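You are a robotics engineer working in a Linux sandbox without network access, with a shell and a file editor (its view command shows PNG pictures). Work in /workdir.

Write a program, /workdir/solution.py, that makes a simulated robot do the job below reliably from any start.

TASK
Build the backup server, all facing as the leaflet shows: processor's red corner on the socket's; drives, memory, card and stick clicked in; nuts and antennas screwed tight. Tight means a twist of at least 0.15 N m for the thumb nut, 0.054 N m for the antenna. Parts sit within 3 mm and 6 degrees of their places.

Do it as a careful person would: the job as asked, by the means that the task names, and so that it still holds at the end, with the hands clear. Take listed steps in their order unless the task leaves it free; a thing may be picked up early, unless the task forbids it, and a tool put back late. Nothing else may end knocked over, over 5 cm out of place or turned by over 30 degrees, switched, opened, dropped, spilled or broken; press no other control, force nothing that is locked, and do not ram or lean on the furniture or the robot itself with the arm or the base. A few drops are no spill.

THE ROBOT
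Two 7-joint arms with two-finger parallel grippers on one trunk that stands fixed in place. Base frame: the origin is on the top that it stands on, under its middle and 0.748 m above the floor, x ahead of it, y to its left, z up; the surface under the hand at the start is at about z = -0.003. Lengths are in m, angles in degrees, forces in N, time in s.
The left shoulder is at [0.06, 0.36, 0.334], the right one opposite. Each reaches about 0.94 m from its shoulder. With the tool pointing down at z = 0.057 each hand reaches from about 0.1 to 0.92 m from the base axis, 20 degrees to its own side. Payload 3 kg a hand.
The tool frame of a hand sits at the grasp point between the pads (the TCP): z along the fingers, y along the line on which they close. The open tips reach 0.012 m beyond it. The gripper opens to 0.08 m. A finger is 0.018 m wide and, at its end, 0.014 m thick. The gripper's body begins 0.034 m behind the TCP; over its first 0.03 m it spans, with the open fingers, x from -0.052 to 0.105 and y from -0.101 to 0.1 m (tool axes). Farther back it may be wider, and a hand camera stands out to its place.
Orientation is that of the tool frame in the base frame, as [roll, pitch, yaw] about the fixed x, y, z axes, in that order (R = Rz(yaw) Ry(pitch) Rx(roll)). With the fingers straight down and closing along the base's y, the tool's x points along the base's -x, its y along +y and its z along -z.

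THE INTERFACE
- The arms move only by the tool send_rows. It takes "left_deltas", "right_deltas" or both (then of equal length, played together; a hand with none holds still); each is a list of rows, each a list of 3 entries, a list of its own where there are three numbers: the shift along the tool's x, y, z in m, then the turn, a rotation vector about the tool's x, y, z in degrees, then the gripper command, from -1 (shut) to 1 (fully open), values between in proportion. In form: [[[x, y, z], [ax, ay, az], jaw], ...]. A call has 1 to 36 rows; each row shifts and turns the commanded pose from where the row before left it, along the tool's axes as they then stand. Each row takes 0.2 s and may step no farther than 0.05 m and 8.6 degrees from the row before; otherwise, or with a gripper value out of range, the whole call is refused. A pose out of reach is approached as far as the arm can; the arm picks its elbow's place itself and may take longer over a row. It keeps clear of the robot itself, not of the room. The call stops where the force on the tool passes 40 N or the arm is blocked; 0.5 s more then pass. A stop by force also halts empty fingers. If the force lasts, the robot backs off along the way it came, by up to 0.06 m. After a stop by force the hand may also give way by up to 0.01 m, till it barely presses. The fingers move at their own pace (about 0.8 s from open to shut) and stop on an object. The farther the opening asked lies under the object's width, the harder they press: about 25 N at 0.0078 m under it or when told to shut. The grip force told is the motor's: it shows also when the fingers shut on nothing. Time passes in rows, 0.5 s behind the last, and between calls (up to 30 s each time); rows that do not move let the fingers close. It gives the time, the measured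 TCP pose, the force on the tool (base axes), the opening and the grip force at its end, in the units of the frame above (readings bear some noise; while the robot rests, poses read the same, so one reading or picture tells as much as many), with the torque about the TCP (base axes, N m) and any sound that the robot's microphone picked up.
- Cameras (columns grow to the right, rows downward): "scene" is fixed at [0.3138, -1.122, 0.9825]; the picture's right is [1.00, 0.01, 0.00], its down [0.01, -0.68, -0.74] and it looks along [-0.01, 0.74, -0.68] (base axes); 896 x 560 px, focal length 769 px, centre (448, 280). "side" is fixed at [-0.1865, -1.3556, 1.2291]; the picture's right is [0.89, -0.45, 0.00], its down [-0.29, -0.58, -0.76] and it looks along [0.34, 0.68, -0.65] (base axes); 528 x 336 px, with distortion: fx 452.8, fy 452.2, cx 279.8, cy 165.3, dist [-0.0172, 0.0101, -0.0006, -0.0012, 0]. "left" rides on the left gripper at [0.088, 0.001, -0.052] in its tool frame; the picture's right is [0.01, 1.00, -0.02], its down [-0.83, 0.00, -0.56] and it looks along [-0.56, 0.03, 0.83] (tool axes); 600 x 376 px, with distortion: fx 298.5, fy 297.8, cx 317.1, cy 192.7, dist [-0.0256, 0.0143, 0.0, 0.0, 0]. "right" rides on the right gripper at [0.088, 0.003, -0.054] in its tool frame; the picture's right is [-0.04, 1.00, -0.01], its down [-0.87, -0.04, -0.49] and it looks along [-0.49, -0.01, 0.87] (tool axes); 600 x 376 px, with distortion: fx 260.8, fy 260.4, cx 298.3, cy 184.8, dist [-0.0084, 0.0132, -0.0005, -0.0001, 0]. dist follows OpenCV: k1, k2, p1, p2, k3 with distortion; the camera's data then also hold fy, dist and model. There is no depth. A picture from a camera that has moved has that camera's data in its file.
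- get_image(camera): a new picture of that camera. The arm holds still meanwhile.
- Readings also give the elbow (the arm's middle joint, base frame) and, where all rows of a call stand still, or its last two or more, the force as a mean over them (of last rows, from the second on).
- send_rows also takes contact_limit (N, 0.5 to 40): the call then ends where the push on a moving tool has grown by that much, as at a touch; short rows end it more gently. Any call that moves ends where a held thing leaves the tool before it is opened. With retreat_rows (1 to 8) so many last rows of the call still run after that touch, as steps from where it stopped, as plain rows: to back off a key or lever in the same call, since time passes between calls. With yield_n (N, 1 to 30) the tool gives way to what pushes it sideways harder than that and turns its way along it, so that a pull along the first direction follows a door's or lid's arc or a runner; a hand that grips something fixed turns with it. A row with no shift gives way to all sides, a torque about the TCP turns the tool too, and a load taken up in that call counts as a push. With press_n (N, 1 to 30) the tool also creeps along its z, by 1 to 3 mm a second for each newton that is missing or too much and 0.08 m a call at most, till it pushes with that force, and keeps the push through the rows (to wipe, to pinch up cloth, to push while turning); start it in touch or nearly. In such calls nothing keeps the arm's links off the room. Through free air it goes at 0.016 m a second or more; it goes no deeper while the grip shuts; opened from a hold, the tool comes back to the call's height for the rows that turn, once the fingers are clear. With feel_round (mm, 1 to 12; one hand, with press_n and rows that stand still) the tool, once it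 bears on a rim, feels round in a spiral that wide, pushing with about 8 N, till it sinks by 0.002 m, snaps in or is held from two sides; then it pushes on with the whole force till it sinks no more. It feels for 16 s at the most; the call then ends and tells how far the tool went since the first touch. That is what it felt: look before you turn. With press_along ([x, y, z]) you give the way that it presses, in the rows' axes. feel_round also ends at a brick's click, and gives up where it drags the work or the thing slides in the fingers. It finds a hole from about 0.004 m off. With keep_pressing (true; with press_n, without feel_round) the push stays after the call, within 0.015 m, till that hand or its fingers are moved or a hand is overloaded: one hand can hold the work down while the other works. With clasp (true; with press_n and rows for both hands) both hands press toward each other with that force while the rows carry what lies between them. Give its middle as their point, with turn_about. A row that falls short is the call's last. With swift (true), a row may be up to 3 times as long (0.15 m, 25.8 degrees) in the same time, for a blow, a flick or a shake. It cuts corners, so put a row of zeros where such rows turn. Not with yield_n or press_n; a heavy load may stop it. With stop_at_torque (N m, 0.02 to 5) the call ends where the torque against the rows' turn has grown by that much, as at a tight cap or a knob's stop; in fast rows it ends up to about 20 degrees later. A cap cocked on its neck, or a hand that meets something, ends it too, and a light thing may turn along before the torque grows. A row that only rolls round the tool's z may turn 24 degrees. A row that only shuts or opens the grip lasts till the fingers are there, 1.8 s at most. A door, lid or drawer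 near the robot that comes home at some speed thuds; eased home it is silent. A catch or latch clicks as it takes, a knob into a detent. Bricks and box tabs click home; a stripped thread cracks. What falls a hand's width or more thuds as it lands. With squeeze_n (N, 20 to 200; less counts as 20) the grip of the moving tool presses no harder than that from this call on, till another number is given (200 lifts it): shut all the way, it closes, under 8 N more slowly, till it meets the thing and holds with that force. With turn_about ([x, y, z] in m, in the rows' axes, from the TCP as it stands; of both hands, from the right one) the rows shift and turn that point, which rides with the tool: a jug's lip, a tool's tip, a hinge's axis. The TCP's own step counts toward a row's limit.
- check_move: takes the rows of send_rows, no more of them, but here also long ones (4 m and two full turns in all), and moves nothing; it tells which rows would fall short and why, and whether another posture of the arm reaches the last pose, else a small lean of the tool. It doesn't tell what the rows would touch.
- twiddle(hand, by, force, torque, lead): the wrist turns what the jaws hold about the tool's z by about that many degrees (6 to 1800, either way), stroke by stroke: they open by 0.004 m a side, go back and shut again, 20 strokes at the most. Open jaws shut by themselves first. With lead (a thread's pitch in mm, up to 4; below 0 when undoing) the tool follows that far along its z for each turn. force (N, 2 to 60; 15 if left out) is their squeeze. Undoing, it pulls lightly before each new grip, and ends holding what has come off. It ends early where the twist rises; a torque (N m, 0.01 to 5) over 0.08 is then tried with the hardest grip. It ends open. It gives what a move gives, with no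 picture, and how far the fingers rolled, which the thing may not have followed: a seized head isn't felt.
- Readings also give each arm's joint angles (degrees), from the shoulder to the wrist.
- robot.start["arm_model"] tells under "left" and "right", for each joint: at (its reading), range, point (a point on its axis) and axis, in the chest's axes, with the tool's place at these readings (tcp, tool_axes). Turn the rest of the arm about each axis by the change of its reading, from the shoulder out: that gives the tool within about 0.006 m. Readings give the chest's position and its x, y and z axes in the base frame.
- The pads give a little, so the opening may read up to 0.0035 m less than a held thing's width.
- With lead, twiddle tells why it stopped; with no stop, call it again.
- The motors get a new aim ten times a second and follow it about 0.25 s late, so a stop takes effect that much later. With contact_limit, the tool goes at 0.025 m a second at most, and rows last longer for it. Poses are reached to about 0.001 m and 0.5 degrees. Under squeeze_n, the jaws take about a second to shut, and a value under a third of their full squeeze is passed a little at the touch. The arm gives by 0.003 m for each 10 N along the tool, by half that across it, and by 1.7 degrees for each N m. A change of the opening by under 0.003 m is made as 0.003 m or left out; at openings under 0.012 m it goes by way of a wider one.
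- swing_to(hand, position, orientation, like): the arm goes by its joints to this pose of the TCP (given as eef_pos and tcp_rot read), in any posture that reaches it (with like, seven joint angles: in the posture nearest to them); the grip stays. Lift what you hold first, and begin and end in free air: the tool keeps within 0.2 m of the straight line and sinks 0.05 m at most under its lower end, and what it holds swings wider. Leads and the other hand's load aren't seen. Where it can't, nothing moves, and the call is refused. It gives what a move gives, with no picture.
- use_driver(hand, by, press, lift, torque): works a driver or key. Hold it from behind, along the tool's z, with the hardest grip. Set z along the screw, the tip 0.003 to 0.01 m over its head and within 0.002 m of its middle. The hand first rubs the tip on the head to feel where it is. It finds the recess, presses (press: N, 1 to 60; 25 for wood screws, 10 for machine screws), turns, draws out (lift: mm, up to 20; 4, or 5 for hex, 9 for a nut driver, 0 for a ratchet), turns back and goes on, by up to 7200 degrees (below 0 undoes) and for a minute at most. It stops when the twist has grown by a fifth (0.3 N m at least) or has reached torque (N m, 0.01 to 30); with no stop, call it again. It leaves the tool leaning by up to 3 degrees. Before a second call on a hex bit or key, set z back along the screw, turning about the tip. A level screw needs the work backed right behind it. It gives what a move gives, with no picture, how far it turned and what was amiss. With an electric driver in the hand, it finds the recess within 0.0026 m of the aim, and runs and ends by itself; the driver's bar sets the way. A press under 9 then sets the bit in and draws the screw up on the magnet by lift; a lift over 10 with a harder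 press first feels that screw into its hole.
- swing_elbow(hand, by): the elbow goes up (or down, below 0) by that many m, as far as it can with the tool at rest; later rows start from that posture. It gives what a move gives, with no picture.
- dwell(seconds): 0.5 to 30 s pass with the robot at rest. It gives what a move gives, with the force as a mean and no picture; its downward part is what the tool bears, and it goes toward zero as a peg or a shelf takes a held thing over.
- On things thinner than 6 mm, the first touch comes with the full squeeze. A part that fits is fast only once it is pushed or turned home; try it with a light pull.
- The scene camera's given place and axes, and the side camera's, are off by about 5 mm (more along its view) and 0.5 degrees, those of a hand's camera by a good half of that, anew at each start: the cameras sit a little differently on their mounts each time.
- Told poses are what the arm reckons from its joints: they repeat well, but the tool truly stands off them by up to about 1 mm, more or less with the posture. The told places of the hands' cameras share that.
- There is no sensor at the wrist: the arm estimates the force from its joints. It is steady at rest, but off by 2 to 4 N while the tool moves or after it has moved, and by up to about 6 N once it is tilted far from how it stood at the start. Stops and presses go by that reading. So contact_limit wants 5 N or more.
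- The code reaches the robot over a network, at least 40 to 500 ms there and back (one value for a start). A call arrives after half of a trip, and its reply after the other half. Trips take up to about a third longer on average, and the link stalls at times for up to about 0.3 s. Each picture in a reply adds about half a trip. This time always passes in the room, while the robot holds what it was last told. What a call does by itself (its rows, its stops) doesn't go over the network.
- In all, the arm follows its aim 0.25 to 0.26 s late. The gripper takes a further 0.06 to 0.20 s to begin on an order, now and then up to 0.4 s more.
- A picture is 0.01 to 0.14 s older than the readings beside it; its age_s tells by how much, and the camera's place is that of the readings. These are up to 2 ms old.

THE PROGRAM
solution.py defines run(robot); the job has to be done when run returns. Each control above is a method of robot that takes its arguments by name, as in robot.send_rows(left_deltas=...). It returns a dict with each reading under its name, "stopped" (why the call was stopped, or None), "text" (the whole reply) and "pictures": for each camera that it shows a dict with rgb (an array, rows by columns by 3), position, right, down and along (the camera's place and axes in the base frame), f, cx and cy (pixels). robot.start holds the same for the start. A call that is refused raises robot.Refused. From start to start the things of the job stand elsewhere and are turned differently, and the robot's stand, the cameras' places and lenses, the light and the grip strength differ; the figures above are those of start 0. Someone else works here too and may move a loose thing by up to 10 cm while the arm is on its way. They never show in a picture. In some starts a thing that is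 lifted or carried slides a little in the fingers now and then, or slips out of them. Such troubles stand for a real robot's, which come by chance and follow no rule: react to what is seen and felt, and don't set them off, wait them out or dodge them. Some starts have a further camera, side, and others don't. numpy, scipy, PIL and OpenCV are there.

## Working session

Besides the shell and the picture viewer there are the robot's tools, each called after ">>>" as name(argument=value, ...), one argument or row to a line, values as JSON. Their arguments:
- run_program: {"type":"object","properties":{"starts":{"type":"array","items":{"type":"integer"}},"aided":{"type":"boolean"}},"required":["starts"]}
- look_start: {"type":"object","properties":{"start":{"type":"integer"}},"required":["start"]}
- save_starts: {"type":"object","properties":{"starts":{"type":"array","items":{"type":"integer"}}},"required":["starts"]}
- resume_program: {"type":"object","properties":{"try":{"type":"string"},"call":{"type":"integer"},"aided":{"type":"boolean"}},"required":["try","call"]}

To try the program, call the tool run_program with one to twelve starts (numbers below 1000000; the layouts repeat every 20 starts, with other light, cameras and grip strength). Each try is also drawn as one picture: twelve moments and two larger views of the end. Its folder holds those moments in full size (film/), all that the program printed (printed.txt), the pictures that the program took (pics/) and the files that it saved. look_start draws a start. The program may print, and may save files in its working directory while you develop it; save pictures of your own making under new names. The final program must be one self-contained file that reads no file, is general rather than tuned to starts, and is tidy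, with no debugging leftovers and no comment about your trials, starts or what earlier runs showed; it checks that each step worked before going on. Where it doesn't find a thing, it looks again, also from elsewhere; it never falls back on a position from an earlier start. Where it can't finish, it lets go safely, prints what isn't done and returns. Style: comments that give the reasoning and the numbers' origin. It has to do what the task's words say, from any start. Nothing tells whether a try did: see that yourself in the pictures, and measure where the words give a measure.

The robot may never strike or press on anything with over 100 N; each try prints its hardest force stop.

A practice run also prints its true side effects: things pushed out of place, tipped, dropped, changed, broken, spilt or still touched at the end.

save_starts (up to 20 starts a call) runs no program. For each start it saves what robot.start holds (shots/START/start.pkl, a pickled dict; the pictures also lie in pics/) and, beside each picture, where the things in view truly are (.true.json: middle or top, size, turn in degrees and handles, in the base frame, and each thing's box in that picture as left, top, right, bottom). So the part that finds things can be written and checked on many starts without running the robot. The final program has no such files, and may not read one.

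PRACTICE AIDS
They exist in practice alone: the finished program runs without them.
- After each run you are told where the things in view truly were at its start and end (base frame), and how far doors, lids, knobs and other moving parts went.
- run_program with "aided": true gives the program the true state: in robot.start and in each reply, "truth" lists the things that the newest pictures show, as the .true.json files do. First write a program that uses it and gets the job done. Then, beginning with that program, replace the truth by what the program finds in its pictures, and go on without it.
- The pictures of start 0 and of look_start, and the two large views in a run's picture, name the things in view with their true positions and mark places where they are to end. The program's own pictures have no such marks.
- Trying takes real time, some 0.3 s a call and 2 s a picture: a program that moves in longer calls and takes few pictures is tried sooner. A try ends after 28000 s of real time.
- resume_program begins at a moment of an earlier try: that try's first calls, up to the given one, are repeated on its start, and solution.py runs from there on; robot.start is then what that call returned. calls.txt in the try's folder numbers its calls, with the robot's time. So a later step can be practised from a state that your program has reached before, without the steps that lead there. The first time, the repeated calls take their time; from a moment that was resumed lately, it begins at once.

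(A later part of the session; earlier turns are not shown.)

```bash
cd /workdir && sed -n 421,840p src/60_job.py
```

```text
    def take_in_seat(self, part, seats):
        grip = self.choose(part, [min(seats, key=lambda seat: apart(seat, part.seat)[1])])
        self.approach(grip)
        if not self.track_server([grip.arm.look()]):
            self.find_server_again(grip.arm)
        self.approach(grip)
        self.close_on(grip)

    def take(self, part, seats):
        for _ in range(4):
            grip = self.choose(part, seats)
            if length(grip.arm.wrist(grip.tool)) < NEAREST + 20:
                self.untwist(grip.tool)
            views = self.close_views(grip)
            if not views or self.locate(part, views):
                break
        else:
            raise Trouble('its place stays in doubt')
        self.approach(grip)
        score = fit(part.body, [grip.arm.look()], leeway(0.7, 0.5, 1.5, 1), self.scene.bodies(part))[1]
        log('  pre', round(score, 2), true_error(part), quiet=score > .38 and true_error.size < 1.6) #dev
        if score < 0.3:                                         # someone may have moved it just now
            views = self.close_views(grip)
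            if views and not self.locate(part, views):
                raise Trouble('it was moved')
            self.approach(grip)
        self.close_on(grip)
        part.seat = None
        self.lift_out()

    def hand_over(self, seats):
        """Hold the part out to the other hand, which looks at it and takes it by its top."""
        giver, scene = self.grip, self.scene
        part, other = giver.part, self.arms[giver.arm is self.arms[0]]
        other.swing(other.aside)
        for taker, pose in meetings(giver, self.takers(giver.arm, part, seats))[:12]:
            if all(grip.arm.reaches(grip.arm.route(grip.arm.aim, pose @ grip.hold, MEETING_PLACE[2] + 20))
                   for grip in (giver, taker)):
                break
        else:
            self.park(other)
            self.put_down()
            raise Trouble('no hand gets it to its seat')
        log('  meeting', round(taker.width), six(taker.hold), six(pose)) #dev
        self.go(giver.arm, pose @ giver.hold, 2 * GENTLE_STEP)
        part.body = part.body.at(giver.arm.pose @ inverse(giver.hold))
        self.grip, self.working, scene.other_hand = None, taker.arm, giver.hand(part.body.pose, giver.width)
        try:
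            views = self.close_views(taker)
            body, score = fit(part.body, views, leeway_about(giver.tool, part.body, (2, 1, 2, 1, 4, 1)),
                              scene.other_hand, 200)
            log('  offered', len(views), six(inverse(part.body.pose) @ body.pose), round(score, 2), true_error(part, body)) #dev
            if score < 0.25:
                raise Trouble('it is not seen in the fingers')
            part.body = faced(part.kind, body, views, scene.other_hand, True)       # its underside shows only now
            if apart(part.body.pose, body.pose)[1] > 45:
                turned = inverse(part.body.pose) @ body.pose
                giver.hold, giver.lift = turned @ giver.hold, turned[:3, :3] @ giver.lift
                raise Trouble('it is the other way round')
            self.approach(taker)
            self.close_on(taker)
        finally:
            keeper, leaver = (taker, giver) if self.grip else (giver, taker)
            self.grip, self.working, scene.other_hand = keeper, keeper.arm, []
            leaver.arm.set_jaws(leaver.width + 8)
            leaver.arm.follow([leaver.arm.aim @ shift(z=-PARTING)], GENTLE_STEP)
            self.park(leaver.arm)

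    # Putting it in -----------------------------------------------------------------------------

    def over_seat(self, height, beside=(0, 0)):
        """The tool's pose with the part that far over its home."""
        return self.scene.server.pose @ self.grip.seat @ shift(*beside, height) @ self.grip.hold

    def off_seat(self):
        """Where the held part is, seen from its home."""
        return inverse(self.scene.server.pose @ self.grip.seat) @ self.grip.arm.pose @ inverse(self.grip.hold)

    def follow_slide(self, view):
        """See whether the held part has slid down or swivelled between the pads, and if so allow for it."""
        grip, body, tool = self.grip, self.grip.part.body, self.grip.arm.pose
        if grip.part.kind in (PROCESSOR, CELL) or grip.part.kind.clicks and grip.width < 12:
            return                                              # too little shows; that is left to touch
        view.load, pads = [], tool @ shift(z=TIP - min(grip.overlap, 18) / 2)
        still = fit(body, [view], leeway_about(pads, body, (0.4,) * 6), [self.scene.server])[1]
        slid, score = best(fit(lower, [view], leeway_about(pads, lower, (1, 0.4, 2, 0.3, 5, 0.3)), [self.scene.server], 150)
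                           for lower in (body.at(shift(z=-down) @ body.pose) for down in (1, 5, 9, 13)))
        log('  held', round(still, 2), round(score, 2), six(inverse(body.pose) @ slid.pose), true_error(grip.part), quiet=score < still + .12 and true_error.size < 2) #dev
        if score > max(still + 0.15, 0.5):
            grip.part.body, grip.hold = slid, between_pads(inverse(slid.pose) @ tool, grip.hold)
            if not fits_at_seat(grip, self.scene, 0):
                self.put_down()
                raise Trouble('it has slid too far')
        view.load = [grip.part.body]

    def bring(self, rim):
        """Carry the part over its seat, and see that both are still as they were before going lower."""
        arm, views = self.grip.arm, []
        for height, step in ((CLEAR_HEIGHT - self.grip.seat[2, 3], 3 * GENTLE_STEP), (rim + SLIDE + 4, GENTLE_STEP)):
            self.go(arm, self.over_seat(height), step)
            views.append(self.look(arm))
            self.follow_slide(views[-1])
            if not self.track_server(views):
                before = self.scene.server.pose
                self.find_server_again(arm)
                if apart(before, self.scene.server.pose).max() > 3:
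                    raise Trouble('the server is not where it was')
                self.go(arm, self.over_seat(height), step)

    def probe(self, rim, beside):
        """Set the part down lightly, that far beside its seat, and give the height at which it stays."""
        arm, kind = self.grip.arm, self.grip.part.kind
        over = max(self.off_seat()[2, 3], rim + 4)
        arm.move([shift(z=over - self.off_seat()[2, 3]) @ arm.pose, self.over_seat(over, beside)], 4)
        arm.feel_to(self.over_seat(rim - min(kind.mouth + 1, 4.5), beside), 1.6, 14)
        return self.off_seat()[2, 3]

    def sinks_under(self, height):
        """Whether some 15 N get the part lower than that."""
        arm, upon = self.grip.arm, self.grip.arm.aim
        for depth in (4, 5):
            arm.press(upon, depth)
        reached = self.off_seat()[2, 3]
        arm.press(upon, 0)
        log('  sunk', round(height - reached, 1), quiet=height - reached > .5) #dev
        return reached < height

    def enter(self, tries):
        """Get the part into the mouth of its seat. False if it has not gone in at so many tries.

        The play is some 0.3 mm a side, and camera and arm are good to 0.5 mm. So the part is set down
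        lightly, and where it bears on the rim it is lifted and set down a little beside, in the order
        of a sunflower's seeds. Nothing is dragged over the rim.
        """
        grip, kind = self.grip, self.grip.part.kind
        rim = expected = kind.depth * self.scene.server.scale - 0.2
        self.bring(rim)
        centre, beside, seed, probes = np.zeros(2), np.zeros(2), 0, [(rim, 0, 0)]
        notes = [] #dev
        for count in range(1, tries + 1):
            height = self.probe(rim, beside)
            notes.append(np.r_[self.off_seat()[:2, 3], height - expected].round(1)) #dev
            if kind in (MEMORY, CARD) and height < rim - kind.entry and not self.sinks_under(max(height - 0.6, rim - 2.6)):
                rim, probes = height, [(height, 0, 0)]          # their mouths are too shallow to go by the height alone
            if 'snap' in grip.arm.heard or height < rim - kind.entry:
                log('  entered', len(notes), *notes[:-1][:3], notes[-1], quiet=len(notes) < 4) #dev
                grip.hold = shift(*self.off_seat()[:2, 3], rim - expected) @ grip.hold
                grip.part.seat, grip.part.turned = grip.seat, 0
                return True
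            probes.append((height, *beside))
            seed = 0 if height > rim + 1.5 else seed + 1
            rim = max(probes[-3:])[0]       # the part may have slid down in the fingers, and it creeps up at each touch
            lowest, *place = min(probes[1:][-3:])
            if kind.entry < rim - lowest < kind.mouth + 1.5:    # as the rim has turned out, that one was in
                centre, seed, probes = np.array(place), 0, probes[-1:]
            beside = centre + 0.45 * np.sqrt(seed) * np.array([np.cos(2.4 * count), np.sin(2.4 * count)])
            if count == 1 and height < rim - 0.3:               # in the mouth, or on a low rim? Feel the rim for sure
                beside = np.array([0, 1.6])
        log('  not entered', *notes[:4], true_error(grip.part, grip.part.body.at(grip.arm.pose @ inverse(grip.hold)))) #dev
        return False

    def lower(self):
        """Lower the part in its seat till it bears. That touch would bend a leaning hand aside, and cock a plate."""
        arm = self.grip.arm
        for height, step in ((10, 4), (-1.5, 1.6))[:1 if self.grip.part.kind.clicks and lean_of(arm.aim) < 160 else 2]:
            if self.off_seat()[2, 3] > height + 2:
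                arm.feel_to(shift(z=height - self.off_seat()[2, 3]) @ arm.aim, step, 12)

    def push_home(self):
        """Push no harder than it takes: catches want 5 to 25 N. True if it feels and sounds like home."""
        arm, kind, upon, aside = self.grip.arm, self.grip.part.kind, self.grip.arm.aim, np.zeros(2)
        hardest, stalled, snapped = 32 if kind.clicks else 20 if kind is CELL else 0, 0, 0
        notes = [] #dev
        for _ in range(40):
            height, force, lag = self.off_seat()[2, 3], arm.force, (arm.pose - arm.aim)[2, 3]
            snapped += 'snap' in arm.heard                      # it takes up to 2 mm before the part is down
            home = snapped > 2 or height < 0.8 and (snapped > 0 or not kind.clicks)
            stalled = stalled + 1 if length(force) > max(hardest, 12) else 0
            notes.append((round(height, 1), round(force[2]))) #dev
            bears = lag > 1.2 and force[2] > 4
            if bears and (home or not hardest) or stalled > 3 or height < -5:       # the last: it slides in the fingers
                break
            aside = np.clip(aside + 0.1 * (force[:2] - force[:2].clip(-2, 2)), -0.7, 0.7)   # as the seat guides it
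            arm.press(shift(*aside) @ upon, lag + (not stalled))                    # a millimetre more is 3 to 6 N
        log('  pushed', len(notes), *notes[:-1][-2:], notes[-1], force[:2], six(self.off_seat()), arm.heard, 'lean', round(180 - lean_of(upon)), quiet=len(notes) < 20 and abs(height) < 1.2) #dev
        arm.press(shift(*aside) @ upon, 0.3)
        return home and abs(height) < 1.5 and kind is not PROCESSOR     # its socket is too shallow to go by feel

    def widest_stroke(self):
        """The pose from which the wrist has room for the widest stroke round the screwed part, and its angle."""
        arm, grip = self.grip.arm, self.grip
        now = arm.twist(arm.aim)
        for first, angle in [*((first, 180) for first in (90, 130, 50)),
                             *((first, 90) for first in (45, 90, 0, 135, -45)), (now + 20, 40)]:
            twists = np.r_[np.linspace(now, first, 12), np.linspace(first, first - angle, 12)]
            poses = [arm.aim @ turn(z=now - twist) for twist in twists]
            if all(self.scene.room(arm.hand(pose, grip.width + 9), grip.part) > 2 for pose in poses) and arm.reaches(poses):
                break
        log('  stroke', round(first), angle, round(now), quiet=angle == 180) #dev
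        return poses[11], angle

    def wind_back(self, start, opening):
        """Each stroke starts from the same place, or the light server would be walked over the table."""
        arm = self.grip.arm
        arm.set_jaws(opening)
        arm.roll(arm.twist(arm.aim) - arm.twist(start))
        arm.move([shift(z=(arm.aim - start)[2, 3] - min(self.off_seat()[2, 3] + 1, 0)) @ start])

    def run_down(self, start, angle):
        """Screw the part on till it is 1 mm short of bearing. The height at which it rests tells the thread's length."""
        arm, part = self.grip.arm, self.grip.part
        if not part.turned:
            part.thread = np.clip((self.off_seat()[2, 3] - 1) / PITCH * 360, *part.kind.thread)
        while part.turned + angle / 2 < part.thread:
            self.wind_back(start, self.grip.width + 9 if part.turned else 0)    # held till its thread has caught
            arm.set_jaws(0)
            if arm.width < self.grip.width / 2:
                raise Trouble('it has left its thread')
            arm.roll(angle, PITCH)
            part.turned += angle
        show(self, 'run down') #dev

    def tighten(self, start, angle):
        """Turn on till the twist has twice reached two thirds more than asked for: the arm only estimates it.

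        True if the part first ran on freely and got down, as it does on a thread that has been met squarely.
        """
        arm, asked = self.grip.arm, self.grip.part.kind.tight
        torque, reached, rolled = asked * 5 / 3, 0, 0
        while rolled < 3000 and torque > 1.1 * asked:
            self.wind_back(start, self.grip.width + 9)
            arm.unfold_wrist()
            stopped = arm.call('twiddle', hand=arm.name, by=min(angle, 120), force=60, lead=PITCH, torque=torque)
            show(self, 'twiddle') #dev
            if not stopped:
                reached, rolled = 0, rolled + min(angle, 120)
            elif 'torque asked for' in stopped:
                reached += 1
            elif 'slip' in stopped:                             # a weak grip does not get that far
                torque *= 0.9
            else:
                raise Trouble(stopped)
            if reached == 2:
                return rolled > 0 and self.off_seat()[2, 3] < 2
        raise Trouble('it did not come tight')

    def let_go(self):
        grip, arm, part = self.grip, self.grip.arm, self.grip.part
        part.body = part.body.at(arm.pose @ inverse(grip.hold))
        if part.seat is not None:
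            part.seat = grip.seat @ shift(z=max(self.off_seat()[2, 3], 0))
            self.scene.put_server(self.scene.server)
        self.grip = None
        arm.set_jaws(grip.width + 6)
        arm.rise(length(grip.lift) + 25)

    def inspect(self, grip):
        """See from two sides how the part sits. True if it is inside the task's 3 mm and 6 degrees."""
        part, scene, kind = grip.part, self.scene, grip.part.kind
        views = self.close_views(grip, leaving=True)
        if not self.track_server(views):
            self.find_server_again(grip.arm)
            views = self.close_views(grip)
        home, others = part.body.at(scene.server.pose @ grip.seat), scene.bodies(part)
        snapped = 'snap' in grip.arm.heard                      # which it does only if it faces the right way
        starts = [home, part.body, home.at(shift(z=kind.depth) @ home.pose)]
        starts = starts[:2] if snapped else [faced(kind, body, views, others, part.was_lost, part.trust) for body in starts]
        close, loose = (best(fit(body, views, ways, others) for body in starts)
                        for ways in (leeway(0.4, 0.4, 0.3, 0.5), leeway(1, 2, 2, 1)))
        seen, score = loose if loose[1] > close[1] + 0.08 else close      # a loose fit always finds a little more
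        off, angle = seen.middle - home.middle, lean_of(seen.pose) if kind.tight else apart(seen.pose, home.pose)[1]
        log('  seated', off.round(1), round(angle, 1), round(score, 2), 'true', true_error(part, home), quiet=length(off) < 1.2 and angle < 2 and score > .4 and true_error.size < 1.5) #dev
        is_home = length(off) < 2.5 and angle < (6 if kind.clicks else 4.5)     # a plate leans by its slot's play
        cocked = kind.clicks and not snapped and abs(seen.pose[2, 0]) * kind.shape.high[0] > 1.5    # an end rides on the rim
        half_in = (kind.clicks or kind.tight) and length(off[:2]) < 3 and off[2] < kind.depth - kind.entry and angle < 20
        if score * max(scene.credit(kind, seen, views, others), 1) < max(0.48 - 0.06 * part.doubted - snapped, 0.25):
            part.doubted += 1                       # if it is found there again, it is just hard to see
            part.lose()
        elif (is_home or half_in) and not cocked:
            part.seat = grip.seat @ shift(z=max(off[2], 0))
            scene.put_server(scene.server)
            return is_home
        else:
            part.body, part.seat = seen, None       # it is lifted and set in anew
        return False

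    def put_down(self):
        """Set the held part down level in the open, turned so that the hand has room."""
        scene, grip, arm = self.scene, self.grip, self.grip.arm
        body = scene.settled(grip.part.body.at(tool_pose((0, 0, 500)) @ inverse(grip.hold)))
        for _ in range(3):
            step = np.r_[scene.open_place(arm.shoulder, grip.part) - body.middle[:2], scene.table - body.bottom]
            body = body.at(shift(*step) @ body.pose)
            log('  open place', body.middle.round()) #dev
            tools = sorted((body.spun(angle).pose @ grip.hold for angle in range(0, 360, 30)), key=lambda tool: arm.effort(tool)
                           - 10 * min(scene.room(self.moving(arm, shift(z=MAT) @ tool, grip), grip.part), 10))
            for tool in tools[:5]:
                over = shift(z=HOLDER_TOP + 5) @ tool
                if arm.reaches(self.way(arm, arm.aim, over, grip) + [tool]):
                    self.go(arm, over, GENTLE_STEP)
                    arm.feel_to(shift(z=-2) @ tool, 1.6, 10)
                    return self.let_go()
            self.untwist()
        raise Trouble('there is no place to set it down')

    # The whole ---------------------------------------------------------------------------------

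    def install(self, part, seats, loosely):
        if part.body is None:
            self.look_again(part)
        again = part.seat is not None
        if self.grip is None:
            (self.take_in_seat if again else self.take)(part, seats)
        if not again:
            self.untwist()
            if self.grip.seat is None:
                self.hand_over(seats)
            if not any(map(self.enter, (10, 14, 22))):          # these cover 1.4 to 2.1 mm round the aim
                self.put_down()
                raise Trouble('it does not enter its seat')
        grip, kind = self.grip, part.kind
        self.lower()
        if kind.tight and lean_of(grip.arm.aim) < 178.5:        # it waits on its post for an upright hand
            self.let_go()
            return self.install(part, seats, loosely)
        if kind.tight:
            self.push_home()
            stroke = self.widest_stroke()
            self.run_down(*stroke)
            sure = loosely or self.tighten(*stroke)
        else:
            sure = loosely or self.push_home()
        self.let_go()
        if not sure and not (self.inspect(grip) and (again or 'snap' in grip.arm.heard or not kind.clicks)):
            raise Trouble('it is not home')
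        if not loosely:
            part.seat, part.home = grip.seat, True
            self.scene.put_server(self.scene.server)

    def recover(self):
        """After a trouble, get the hand into free air and find out what has become of its part."""
        arm, grip = self.working, self.grip
        if arm is None:
            return
        arm.follow([arm.pose])
        if grip is not None and grip.part.seat is None and arm.width < grip.width / 2:
            grip.part.body, self.grip = grip.part.body.at(arm.pose @ inverse(grip.hold)), None
            grip.part.lose()
        if self.grip is not None and grip.part.seat is not None:
            self.let_go()
            self.inspect(grip)
        elif arm.aim[2, 3] < CLEAR_HEIGHT:
            if self.grip is None:
                arm.set_jaws(max(arm.opening, arm.width + 6))
            arm.rise(40)

    def fill(self, kind, place, loosely=False):
        """Get a part of that kind home at the place. The one nearest to the robot goes first, while there is room."""
        scene, part, held = self.scene, None, 0
        seats = [scene.seat(kind, place, angle) for angle in range(0, 360, kind.period)]
        for attempt in range(ATTEMPTS):
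            try:
                if attempt:
                    self.recover()
                    held = held + 1 if self.grip else 0
                    if held == 2 or held and self.grip.part is not part:
                        self.put_down()
                free = [other for other in scene.parts if other.kind is kind and (other.seat is None or other.sits_at(place))]
                part = min(free, key=lambda other: (other.seat is None, other.passed_over, other is not part,
                                                    other.body.middle[0] if other.body else 0))
                log('==', kind.name, part.body and part.body.middle.round(), '%ds' % REC.t) #dev
                return self.install(part, seats, loosely)
            except Trouble as trouble:
                why = trouble
                log('  TROUBLE', str(trouble)[:80]) #dev
            except Exception: log(__import__('traceback').format_exc()[-700:]); why = 'CRASH'; break #dev
        raise Trouble(f'{kind.name}: {why}')

    def build(self):
        """Do the leaflet's steps in their order."""
        for arm in self.arms:
            arm.follow([shift(z=max(340 - arm.aim[2, 3], 0)) @ arm.aim])
        for arm in sorted(self.arms, key=lambda arm: -arm.side * arm.aim[1, 3]):
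            self.park(arm)
        self.survey()
        for kind in LEAFLET_ORDER:
            if kind is NUT:         # the fan overhangs the fins: one nut alone, once tight, would lever it up
                self.fill(kind, kind.places[-1], loosely=True)
            for place in kind.places:
                try: self.fill(kind, place); continue #dev
                except Trouble as trouble: log('GIVEN UP', trouble); self.leave_off(); continue #dev
                self.fill(kind, place)

    def leave_off(self):
        """Set down what is still in the hand, and take the hand away."""
        for step in (self.recover, lambda: self.grip and self.put_down(),
                     lambda: self.working and self.park(self.working)):
            try:
                step()
            except Trouble as trouble:
                print('While leaving off:', trouble)


def run(robot):
    robot = start_log(robot) #dev
    job = Job(robot)
    try:
        job.build()
    except Trouble as trouble:
        print('Stopped:', trouble)
    job.leave_off()
    left = [part.kind.name for part in job.scene.parts if not part.home]
    print('Not done: ' + ', '.join(left) if left else 'The server is built.')
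```

```bash
cd /workdir && cat src/50_arm.py src/55_grip.py
```

```text
# ---------------------------------------------------------------------------------------------
# An arm
# ---------------------------------------------------------------------------------------------

ROW_SHIFT, ROW_TURN, ROW_ROLL = 45.0, 8.0, 23.0      # a little inside the interface's limits
ROWS_A_CALL, WIDEST = 36, 80.0
WRIST_BEHIND_TCP, WRIST_CRANK = 207.0, 88.0          # from the arm's model
NEAREST = 320.0                                      # of the wrist to the shoulder; the elbow ends at 300
EASY_STRETCH, FULL_STRETCH = 690.0, 718.0            # from the shoulder to the forearm's end
OTHER_SHOULDER = 215.0                               # nearer to it, the wrist meets the other arm
TWIST_MIDDLE = -45.0                                 # the last joint runs from -209 to 119


class Trouble(Exception):
    """Something did not go as planned; the text says what."""


def tool_pose(place, heading=0.0, pitch=0.0):
    """Fingers down. At heading 0 the camera is on the robot's side; a pitch below 0 lifts it."""
    return shift(*place) @ turn(z=heading) @ turn(y=180 - pitch)


def heading_of(pose):
    """The tool's turn about the vertical, apart from its lean."""
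    return np.degrees(np.arctan2(-pose[0, 1] - pose[1, 0], pose[1, 1] - pose[0, 0]))


def line(start, end, step=ROW_SHIFT):
    way, roll = end[:3, 3] - start[:3, 3], rotvec(inverse(start) @ end)
    count = int(max(length(way) / step, length(roll) / (ROW_TURN if length(roll[:2]) > 1e-6 else ROW_ROLL))) + 1
    return [shift(*way * k / count) @ start @ turn(*roll * k / count) for k in range(1, count + 1)]


class Arm:
    def __init__(self, robot, name):
        self.robot, self.name = robot, name
        self.side = 1 if name == 'left' else -1
        self.reply = robot.start
        self.shoulder = 1000 * (np.array(robot.start['chest position']) + robot.start['arm_model'][name]['point'][0])
        self.aside = tool_pose((260, self.side * 690, 340), self.side * 60)
        self.opening, self.heard = WIDEST, ''
        self.aim, self.trust = self.pose, 1
        self.mount = Mount()
        self.look()                                     # tells where the camera sits

    @property
    def pose(self):
        pose = shift(*1000 * np.array(self.reply[self.name + '_eef_pos']))
        pose[:3, :3] = Rotation.from_euler('xyz', self.reply[self.name + '_tcp_rot'], degrees=True).as_matrix()
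        return pose

    @property
    def width(self):
        return 1000 * self.reply[self.name + '_gripper_width']

    @property
    def force(self):
        return np.array(self.reply[self.name + '_force'])

    @property
    def joints(self):
        return self.reply[self.name + '_joint angles']

    def call(self, control, **arguments):
        """Use a control. Gives the reason if it was stopped."""
        try:
            self.reply = getattr(self.robot, control)(**arguments)
        except self.robot.Refused as refusal:
            raise Trouble(str(refusal)) from refusal
        self.heard += str(self.reply.get('heard') or '')
        if control != 'send_rows' or self.reply['stopped']:
            self.aim, self.trust = self.pose, 0
        if self.reply['stopped'] and 'asked' not in self.reply['stopped'] or self.reply.get('heard') and 'snap' not in self.reply['heard']: log('  STOP', str(self.reply['stopped'])[:110], self.reply.get('heard'), self.pose[:3, 3].round()) #dev
        return self.reply['stopped']

    def correct_aim(self):
        """Rows start from the commanded pose, which is not told; a free hand stands at it.

        The joints move in least steps, so one reading is some 0.3 mm off, and several are averaged.
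        """
        off = inverse(self.aim) @ self.pose
        self.trust = 1 if (apart(self.aim, self.pose) > (2.5, 1.2)).any() else min(self.trust + 1, 4)
        self.aim = self.aim @ shift(*off[:3, 3] / self.trust) @ turn(*rotvec(off) / self.trust)

    def rows(self, poses, start):
        """One row for each pose, rounded as the robot rounds them so that no error adds up."""
        rows = []
        for pose in poses:
            step = inverse(start) @ pose
            move, roll = step[:3, 3].round(1), rotvec(step).round(1)
            rows.append([(move / 1000).tolist(), roll.tolist(), 2 * self.opening / WIDEST - 1])
            start = start @ shift(*move) @ turn(*roll)
        return rows, start

    def follow(self, poses, step=ROW_SHIFT, free=True, **options):
        """Go through the poses on straight lines. Gives the reason if the arm was stopped."""
        while poses:
            poses = [pose for a, b in zip([self.aim] + poses, poses) for pose in line(a, b, step)]
            (rows, aim), poses = self.rows(poses[:ROWS_A_CALL], self.aim), poses[ROWS_A_CALL:]
            stopped = self.call('send_rows', **{self.name + '_deltas': rows}, **options)
            if stopped:
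                return stopped
            self.aim = aim
            if free:
                self.correct_aim()
            if poses and (apart(self.aim, aim) > (6, 2.5)).any():
                return 'the hand fell short'
        return None

    def move(self, poses, step=ROW_SHIFT):
        """Go through free air, and make sure of the arrival."""
        for way in (poses, poses[-1:]):
            stopped = self.follow(way, step)
            off = apart(self.pose, poses[-1]).max()
            if stopped or off > 15:
                break
            if off < 2.5:
                return
        raise Trouble(stopped or 'the hand fell short')

    def rise(self, height):
        """Go straight up; leaning outwards and at last by the joints, if the arm is in its own way."""
        above = shift(z=height) @ self.aim
        for pose in (above, self.eased(above)):
            self.follow([pose], 6)
            if apart(self.pose, pose).max() < 15:
                return
        self.swing(pose, self.joints)

    def roll(self, angle, lead=0.0):
        """Turn about the tool's z, and follow a thread of that lead."""
        stopped = self.follow([self.aim @ shift(z=lead * part / 360) @ turn(z=part) for part in (angle / 2, angle)],
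                              free=False)
        if stopped:
            raise Trouble(stopped)

    def feel_to(self, pose, step, limit):
        """Go straight towards the pose till the push has grown by the limit (N). True at a touch."""
        way = unit((pose - self.aim)[:3, 3])
        stopped = self.follow([pose], step, free=False, contact_limit=limit)
        if stopped and 'the force on the tool' not in stopped:      # a hard touch may pass 40 N for a moment
            raise Trouble(stopped)
        if stopped and 'as was asked' in stopped:                   # the commanded pose stays on the line
            self.aim, self.trust = shift(*way * (way @ (self.pose - pose)[:3, 3])) @ pose, 1
        return bool(stopped)

    def lean_on(self, pose):
        """Aim at a pose beyond a touch: the arm gives like a spring."""
        stopped = self.follow([pose, pose], 2, free=False)
        if stopped:
            raise Trouble(stopped)

    def press(self, upon, depth):
        """Push straight down on the line under that pose, aiming `depth` under the present height.

        The arm gives twice as much along the tool as across it, so a leaning tool has to aim aside, too.
        """
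        give = UP + upon[2, 2] * upon[:3, 2]
        self.lean_on(shift(*(self.pose - upon)[2, 3] * UP - depth * give / give[2]) @ upon)

    def posture(self, pose, shoulder=None):
        """Joint angles to aim at: the elbow up, where it has most room, or else the shoulder at that bearing."""
        bearing = float(np.degrees(self.polar(pose)[0]))
        shoulder = bearing if shoulder is None else shoulder
        return [-self.side * shoulder, -20, -self.side * (bearing - shoulder), 140, 0, 60,
                float(TWIST_MIDDLE + self.side * self.twist(pose))]

    def swing(self, pose, like=None):
        """Go there by the joints. False, with nothing moved, if the robot finds no way."""
        angles = Rotation.from_matrix(pose[:3, :3]).as_euler('xyz', degrees=True)
        try:
            self.call('swing_to', hand=self.name, position=(pose[:3, 3] / 1000).tolist(), orientation=angles.tolist(),
                      like=list(like or self.posture(pose)))
        except Trouble:
            log('  NO SWING', np.round(self.joints)) #dev
            return False
        return True

    def unfold_wrist(self):
        """With the hand folded close to the forearm, twiddle jerks by some mm; a lower elbow opens the wrist."""
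        if self.joints[5] < 20:
            self.call('swing_elbow', hand=self.name, by=-0.035)
            log('  elbow', np.round(self.joints), quiet=True) #dev

    def set_jaws(self, opening):
        self.opening = min(opening, WIDEST)
        self.follow([self.aim], free=False)

    def polar(self, pose):
        """A pose as bearing and distance from the shoulder, height, unwrapped heading and lean."""
        place, wrist = pose[:3, 3] - self.shoulder, self.wrist(pose)
        middle = np.degrees(np.arctan2(wrist[1], wrist[0])) + self.side * TWIST_MIDDLE
        heading = middle + wrap(heading_of(pose) - middle)
        lean = rotvec(pose @ inverse(tool_pose(place, heading)))
        return np.r_[np.arctan2(place[1], place[0]), length(place[:2]), pose[2, 3], heading, lean]

    def wrist(self, pose):
        return (pose[:3, 3] - WRIST_BEHIND_TCP * pose[:3, 2] - self.shoulder)[:2]

    def twist(self, pose):
        """About how far the last joint is from the middle of its range."""
        return wrap(heading_of(pose) - np.degrees(np.arctan2(*self.wrist(pose)[::-1])) - self.side * TWIST_MIDDLE)

    def stretch(self, pose):
        """The distance from the shoulder to the forearm's end, which is cranked off the tool's axis."""
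        x, y, z = apply(inverse(pose), self.shoulder)
        return np.hypot(np.hypot(x, y) - WRIST_CRANK, z + WRIST_BEHIND_TCP)

    def strain(self, pose):
        """The level shift that would bring the wrist into easy reach, and clear of the other arm."""
        own = self.wrist(pose)
        other = own + (0, 2 * self.shoulder[1])
        return (unit(own) * (max(NEAREST - length(own), 0) - max(self.stretch(pose) - EASY_STRETCH, 0))
                + unit(other) * max(OTHER_SHOULDER - length(other), 0))

    def effort(self, pose):
        """A cost that grows towards the limits of elbow and last joint."""
        if self.stretch(pose) > FULL_STRETCH:
            return np.inf
        distance, twist = length(self.wrist(pose)), abs(self.twist(pose))
        return (2 * length(self.strain(pose)) + 3 * max(0, 285 - distance)
                + 0.02 * distance + 0.03 * twist + 2 * max(0, twist - 130))

    def eased(self, pose, part=1.0):
        """The pose with the tool leant about the TCP so that the wrist is in easy reach."""
        strain = self.strain(pose)
        lean = part * np.degrees(np.arcsin(min(length(strain) / WRIST_BEHIND_TCP, 0.7)))
        return nudged(pose, np.r_[0, 0, 0, lean * np.cross(UP, np.r_[unit(strain), 0])], pose[:3, 3])

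    def route(self, start, end, height=0.0):
        """Up to that height at least, round the shoulder (turning as the last joint allows), and down."""
        a, b = self.polar(start), self.polar(end)
        corners = [a, *(np.r_[over[:2], max(over[2], height), over[3:]] for over in (a, b)), b]
        poses = []
        for one, other in zip(corners, corners[1:]):
            change = other - one
            way = length([change[0] * max(a[1], b[1]), change[1], change[2]])
            count = int(np.ceil(max(way / ROW_SHIFT, length(change[3:]) / ROW_TURN) * 1.02 - 1e-3))
            for bearing, distance, z, heading, *lean in np.linspace(one, other, count + 1)[1:]:
                place = np.r_[self.shoulder[:2] + distance * np.array([np.cos(bearing), np.sin(bearing)]), z]
                away = min(length(place - pose[:3, 3]) for pose in (start, end))
                poses.append(self.eased(shift(*place) @ turn(*lean) @ tool_pose((0, 0, 0), heading), min(away / 60, 1)))
        return poses or [end]

    def reaches(self, poses):
        """Whether the arm can go through the poses from where it is."""
        picked = [poses[i] for i in sorted(set(np.linspace(len(poses) - 1, 0, ROWS_A_CALL).round().astype(int)))]
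        try:
            reply = self.robot.check_move(**{self.name + '_deltas': self.rows(picked, self.aim)[0]})
        except self.robot.Refused:
            return False
        return 'fall short' not in reply['text']

    def hand(self, pose, opening):
        return [Body(PALM, pose), Body(CAMERA, pose @ self.mount.pose)] + fingers(pose, opening)

    def look(self):
        return View(self.robot.get_image(camera=self.name)['pictures'][self.name], self.mount, self.pose, self.width)

    def viewpoint(self, target, distance, heading, slant):
        """The tool's pose whose camera looks at the target, `slant` degrees off straight down."""
        camera = self.mount.pose
        pose = tool_pose((0, 0, 0), heading, slant - np.degrees(np.arctan2(-camera[0, 2], camera[2, 2])))
        return shift(*target - apply(pose @ camera, [0, 0, distance])) @ pose



# ---------------------------------------------------------------------------------------------
# Ways to hold a part
# ---------------------------------------------------------------------------------------------

BETWEEN_PADS = lattice(np.linspace(-8, 8, 7), np.arange(-45, 45.1, 0.25), (-4, 2, 8, 10, 11.5))
SIDES = [turn(), turn(x=180), turn(x=90), turn(x=-90), turn(y=90), turn(y=-90)]
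MEETING_PLACE = (380, 0, 330)       # in easy reach of both hands, and over the leaflet's top
PARTING = 80                        # how far a hand draws back from a meeting
HOVER = 10                          # of the fingertips over a part, before they go down
DRAG = 35                           # frees a finger's thickness even beside a part that rolls, and so goes half as far
HOPELESS = 400                      # of an arm's effort


@dataclass(eq=False)
class Grip:
    """A hand on a part, in the part's frame."""

    arm: Arm
    part: Part
    hold: np.ndarray                # the tool's pose
    lift: np.ndarray                # the shift that takes the fingers off it
    width: float
    opening: float
    cost: float
    seat: np.ndarray = None         # where it goes in the server's frame; None if to the other hand

    @property
    def tool(self):
        return self.part.body.pose @ self.hold

    @property
    def hover(self):
        return self.part.body.pose @ shift(*self.lift) @ self.hold

    @property
    def tips(self):
        """The middles of the open fingers' ends."""
        return apply(self.tool, [(0, side * (self.width / 2 + 12), TIP) for side in (-1, 1)])

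    @property
    def overlap(self):
        """How far the fingers reach down the part."""
        return length(self.lift) - HOVER

    def hand(self, pose, opening, touch=0.0):
        """The hand with the part at that pose, less the mm by which the fingertips may stop short at a touch."""
        return [one.at(shift(z=touch * (one.shape is FINGER)) @ one.pose) for one in self.arm.hand(pose @ self.hold, opening)]


def between_pads(hold, planned):
    """The hold once the pads have centred the part and laid it flat against them, as in the planned one."""
    off = inverse(hold) @ planned
    return hold @ inverse(shift(y=-off[1, 3]) @ turn(*np.degrees(np.cross(off[:3, 1], [0, 1, 0]))))


def grips_at(arms, part, base, headings, pitches, cost=0.0):
    """The grips that have the fingertips at `base`, a pose in the part's frame with z towards the hand."""
    body = part.body.at(np.eye(4))
    clear = apply(inverse(base), body.corners)[:, 2].max() + HOVER
    for heading, pitch in itertools.product(headings, pitches):
        over_tips = TIP * np.cos(np.radians(pitch)) + 9 * abs(np.sin(np.radians(pitch)))
        tool = tool_pose((0, 0, over_tips), heading, pitch)
        met = BETWEEN_PADS[body.distance(apply(base @ tool, BETWEEN_PADS)) < 0.1, 1]
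        if len(met) and np.ptp(met) < WIDEST - 5:
            tool, width = tool @ shift(y=(met.min() + met.max()) / 2), np.ptp(met)
            # Taken by its ends, a plate is centred where its slot leaves least play; the cell's rim is round.
            poor = 25 * (part.kind.clicks and width < 12) + 50 * (part.kind is CELL and width > 12)
            for arm in arms:
                yield Grip(arm, part, base @ tool, clear * base[:3, 2], width, min(width + 12, WIDEST),
                           cost + 1.2 * abs(pitch) + poor)


def grips_from_top(arms, part, seats, server):
    """The grips with which a part can go into one of the seats; at need higher up, or off a plate's middle."""
    kind, seated = part.kind, part.seat is not None
    plate = kind in (MEMORY, CARD, DRIVE)
    offsets = 3 if kind is CARD else 5 if plate else 1              # a pad on its chip's edge would skew the card
    for more, along in itertools.product((0, 3, 7)[:2 + plate], (0, -8, 8, -16, 16)[:offsets]):
        headings = (0, 180) if along else range(0, 360, kind.headings)
        pitches = [0] if kind.tight and seated else range(-60, 61, 15 if kind.tight else 10 if along else 5)
        base = shift(along, 0, kind.tips * server.scale + more)
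        cost = 150 * more / (kind.shape.high[2] - kind.tips) + 4 * abs(along)
        for grip, seat in itertools.product(grips_at(arms, part, base, headings, pitches, cost), seats):
            tool = server.pose @ seat @ grip.hold
            regrip = bool(kind.tight) and lean_of(tool) < 179       # the wrist screws only about its own axis
            folded = bool(kind.tight) * max(420 - length(grip.arm.wrist(tool)), 0)
            yield replace(grip, seat=seat, cost=grip.cost + grip.arm.effort(tool) + 90 * regrip + 0.2 * folded)


def grips_from_above(arms, part):
    """The grips that pick a part up however it lies, some off its middle to leave the other hand room."""
    body = part.body
    round_one = part.kind is (NUT if abs(body.pose[2, 2]) > 0.7 else CELL)     # as seen from above
    spin = turn(z=bool(part.kind.tight) * np.degrees(np.arctan2(-body.pose[2, 0], body.pose[2, 1])))   # lays its x level
    for side, across in itertools.product(spin @ SIDES, range(0, 180, 30 if round_one else 90)):
        if (body.pose @ side)[2, 2] > 0.6:
            frame = shift(*body.shape.middle * body.scale) @ side @ turn(z=across)
            long, _, high = np.ptp(apply(inverse(frame), body.shape.corners), axis=0)
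            depth = min(high * body.scale - 0.3, 20) - high * body.scale / 2
            for along in np.arange(-30, 31, 7.5):               # at 7.5 a pad still covers a round part's middle
                if abs(along) < 0.48 * long:
                    yield from grips_at(arms, part, frame @ shift(along, 0, -depth), (0, 180), range(-45, 46, 15),
                                        0.5 * abs(along))


def rough_grips(arms, part):
    """Random grips that are shallower than those, and askew: the part rights itself between the pads."""
    random, plain = np.random.default_rng(len(part.missed) + part.passed_over), list(grips_from_above(arms[:1], part))
    for grip in random.choice(plain, 1500) if plain else ():
        askew, less = random.uniform(-25, 25, 3) * random.random(), random.uniform(0, max(grip.overlap - 4, 0))
        aside = random.triangular(-8, 0, 8)
        tips = shift(*less * unit(grip.lift)) @ grip.hold @ shift(aside, 0, TIP) @ turn(*askew) @ turn(y=180)
        for rough in grips_at(arms, part, tips, [0], [0], grip.cost + 4 * (less + abs(aside)) + 2 * length(askew)):
            if rough.width > grip.width - 1.5:                  # both pads still reach its sides
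                yield rough


def with_room(grips, scene):
    """Those grips for which the hand has room where the part is, the easiest first."""
    def cost_of(grip):
        missed = sum(ramp(length(grip.tips - tip), 30, 5).sum() for tips in grip.part.missed for tip in tips)
        return grip.cost + grip.arm.effort(grip.tool) + 12 * missed

    def room_for(grip):
        part = grip.part
        if part.seat is not None or not part.was_lost:
            return scene.room(grip.hand(part.body.pose, grip.opening), part)
        hand = grip.hand(part.body.pose, grip.opening, 4)
        gaps = [(min(one.gap(holder) for one in hand[2:]), holder) for holder in scene.holders]
        return min([scene.room(hand, part)] + [gap for gap, holder in gaps if gap < 3 and not stands_in(part.body, holder)])

    cramped, rooms = [], {}
    for cost, grip in sorted(((cost_of(grip), grip) for grip in grips), key=lambda pair: pair[0]):
        if cost > HOPELESS:
            break
        for grip.opening in (grip.opening, min(grip.width + 6, WIDEST)):
            key = grip.arm, grip.hold.tobytes(), grip.opening
            if key not in rooms:
                rooms[key] = room_for(grip)
            grip.note = round(cost), round(rooms[key], 1) #dev
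            if rooms[key] >= (3 if grip.part.seat is None else 1):      # the server is known more exactly
                yield grip
                break
        else:
            cramped += [grip] * int(rooms[key] > 0)
    yield from cramped


def fits_at_seat(grip, scene, spare=1.5):
    return scene.room(grip.hand(scene.server.pose @ grip.seat, grip.width + 5, 1.5), grip.part) > spare


def meetings(giver, takers):
    """Each (taker, the part's pose between the hands) that keeps the hands apart, the easiest first."""
    def pose_for(taker, swivel):
        one, other = giver.hold[:3, 2], taker.hold[:3, 2]
        across = unit(other - one + 1e-3) * giver.arm.side      # each hand comes from its own side,
        ahead = unit(np.cross(across, -one - other + 0.05 * (giver.hold[:3, 0] + taker.hold[:3, 0] + 0.1)))
        pose = shift(*-giver.hold[:3, 3])                       # and both alike from above
        pose[:3] = np.array([ahead, across, np.cross(ahead, across)]) @ pose[:3]
        return shift(*MEETING_PLACE) @ turn(z=swivel) @ pose

    found = []
    for taker in takers:
        giving, taking = giver.hand(np.eye(4), giver.width + 3), taker.hand(np.eye(4), taker.width + 3)
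        taking += fingers(taker.hold, max(taker.width - 5, 0))  # or a giver's finger might feel like the part
        if giving[0].gap(taking[0]) > 4:
            gap = min(one.gap(other) for one in giving for other in taking)
            for pose in [pose_for(taker, swivel) for swivel in (0, 30, -30) if gap > 1.5]:
                effort = sum(grip.arm.effort(pose @ grip.hold @ shift(z=-back)) / 2
                             for grip in (giver, taker) for back in (0, PARTING))
                found.append((taker.cost + effort - 4 * min(gap, 6), taker, pose))
    return [option[1:] for option in sorted(found, key=lambda option: option[0])]


def drags(arms, part, scene):
    """Each (arm, pose of the shut fingers on the part's top, shift) that draws it into the open, the best first."""
    body, things = part.body, scene.bodies(part) + scene.holders
    around = np.vstack([body.world(body.shape.frame) + step for step in ring(0, 0, 30, 5, 6)])

    def gap(way):
        return min(body.at(shift(*way + 2 * UP) @ body.pose).gap(other) for other in things)

    def merit(way):
        """Where it did not get before, something unknown is in the way, such as a mat's edge."""
        barred = sum(unit(way) @ unit(aim - body.middle) for aim in part.dragged if 0.7 < length(aim - body.middle) / DRAG < 1.3)
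        return np.log(5 + np.min([other.distance(around + way) for other in things], axis=0).clip(0)).mean() - barred

    least = min(gap(0), 0) - 0.5
    free = [list(itertools.takewhile(lambda way: gap(way) > least, np.linspace(0, far, 8))) for far in ring(0, 0, 2 * DRAG, 0)]
    for way in sorted((ways[-1] for ways in free if len(ways) > 2), key=merit, reverse=True):
        tools = [(arm, tool_pose(body.middle + ahead * unit(way) + 60 * UP, heading, pitch), abs(pitch) + 2 * ahead)
                 for arm in arms for ahead in (-6, 0, 6, 10) for heading in range(0, 360, 15) for pitch in (0, 20, -20, 40, -40)]
        found = 0
        for arm, tool, cost in sorted(tools, key=lambda one: one[0].effort(shift(z=-45) @ one[1]) + one[2])[:400]:
            for _ in range(6):
                tool = shift(z=-min(finger.gap(body) for finger in fingers(tool, 0))) @ tool
            if found < 3 and all(scene.room(arm.hand(shift(*share * way) @ tool, 0), part) > 1 for share in (0, 1, 0.5)):
                found += 1
                yield arm, tool, way
```

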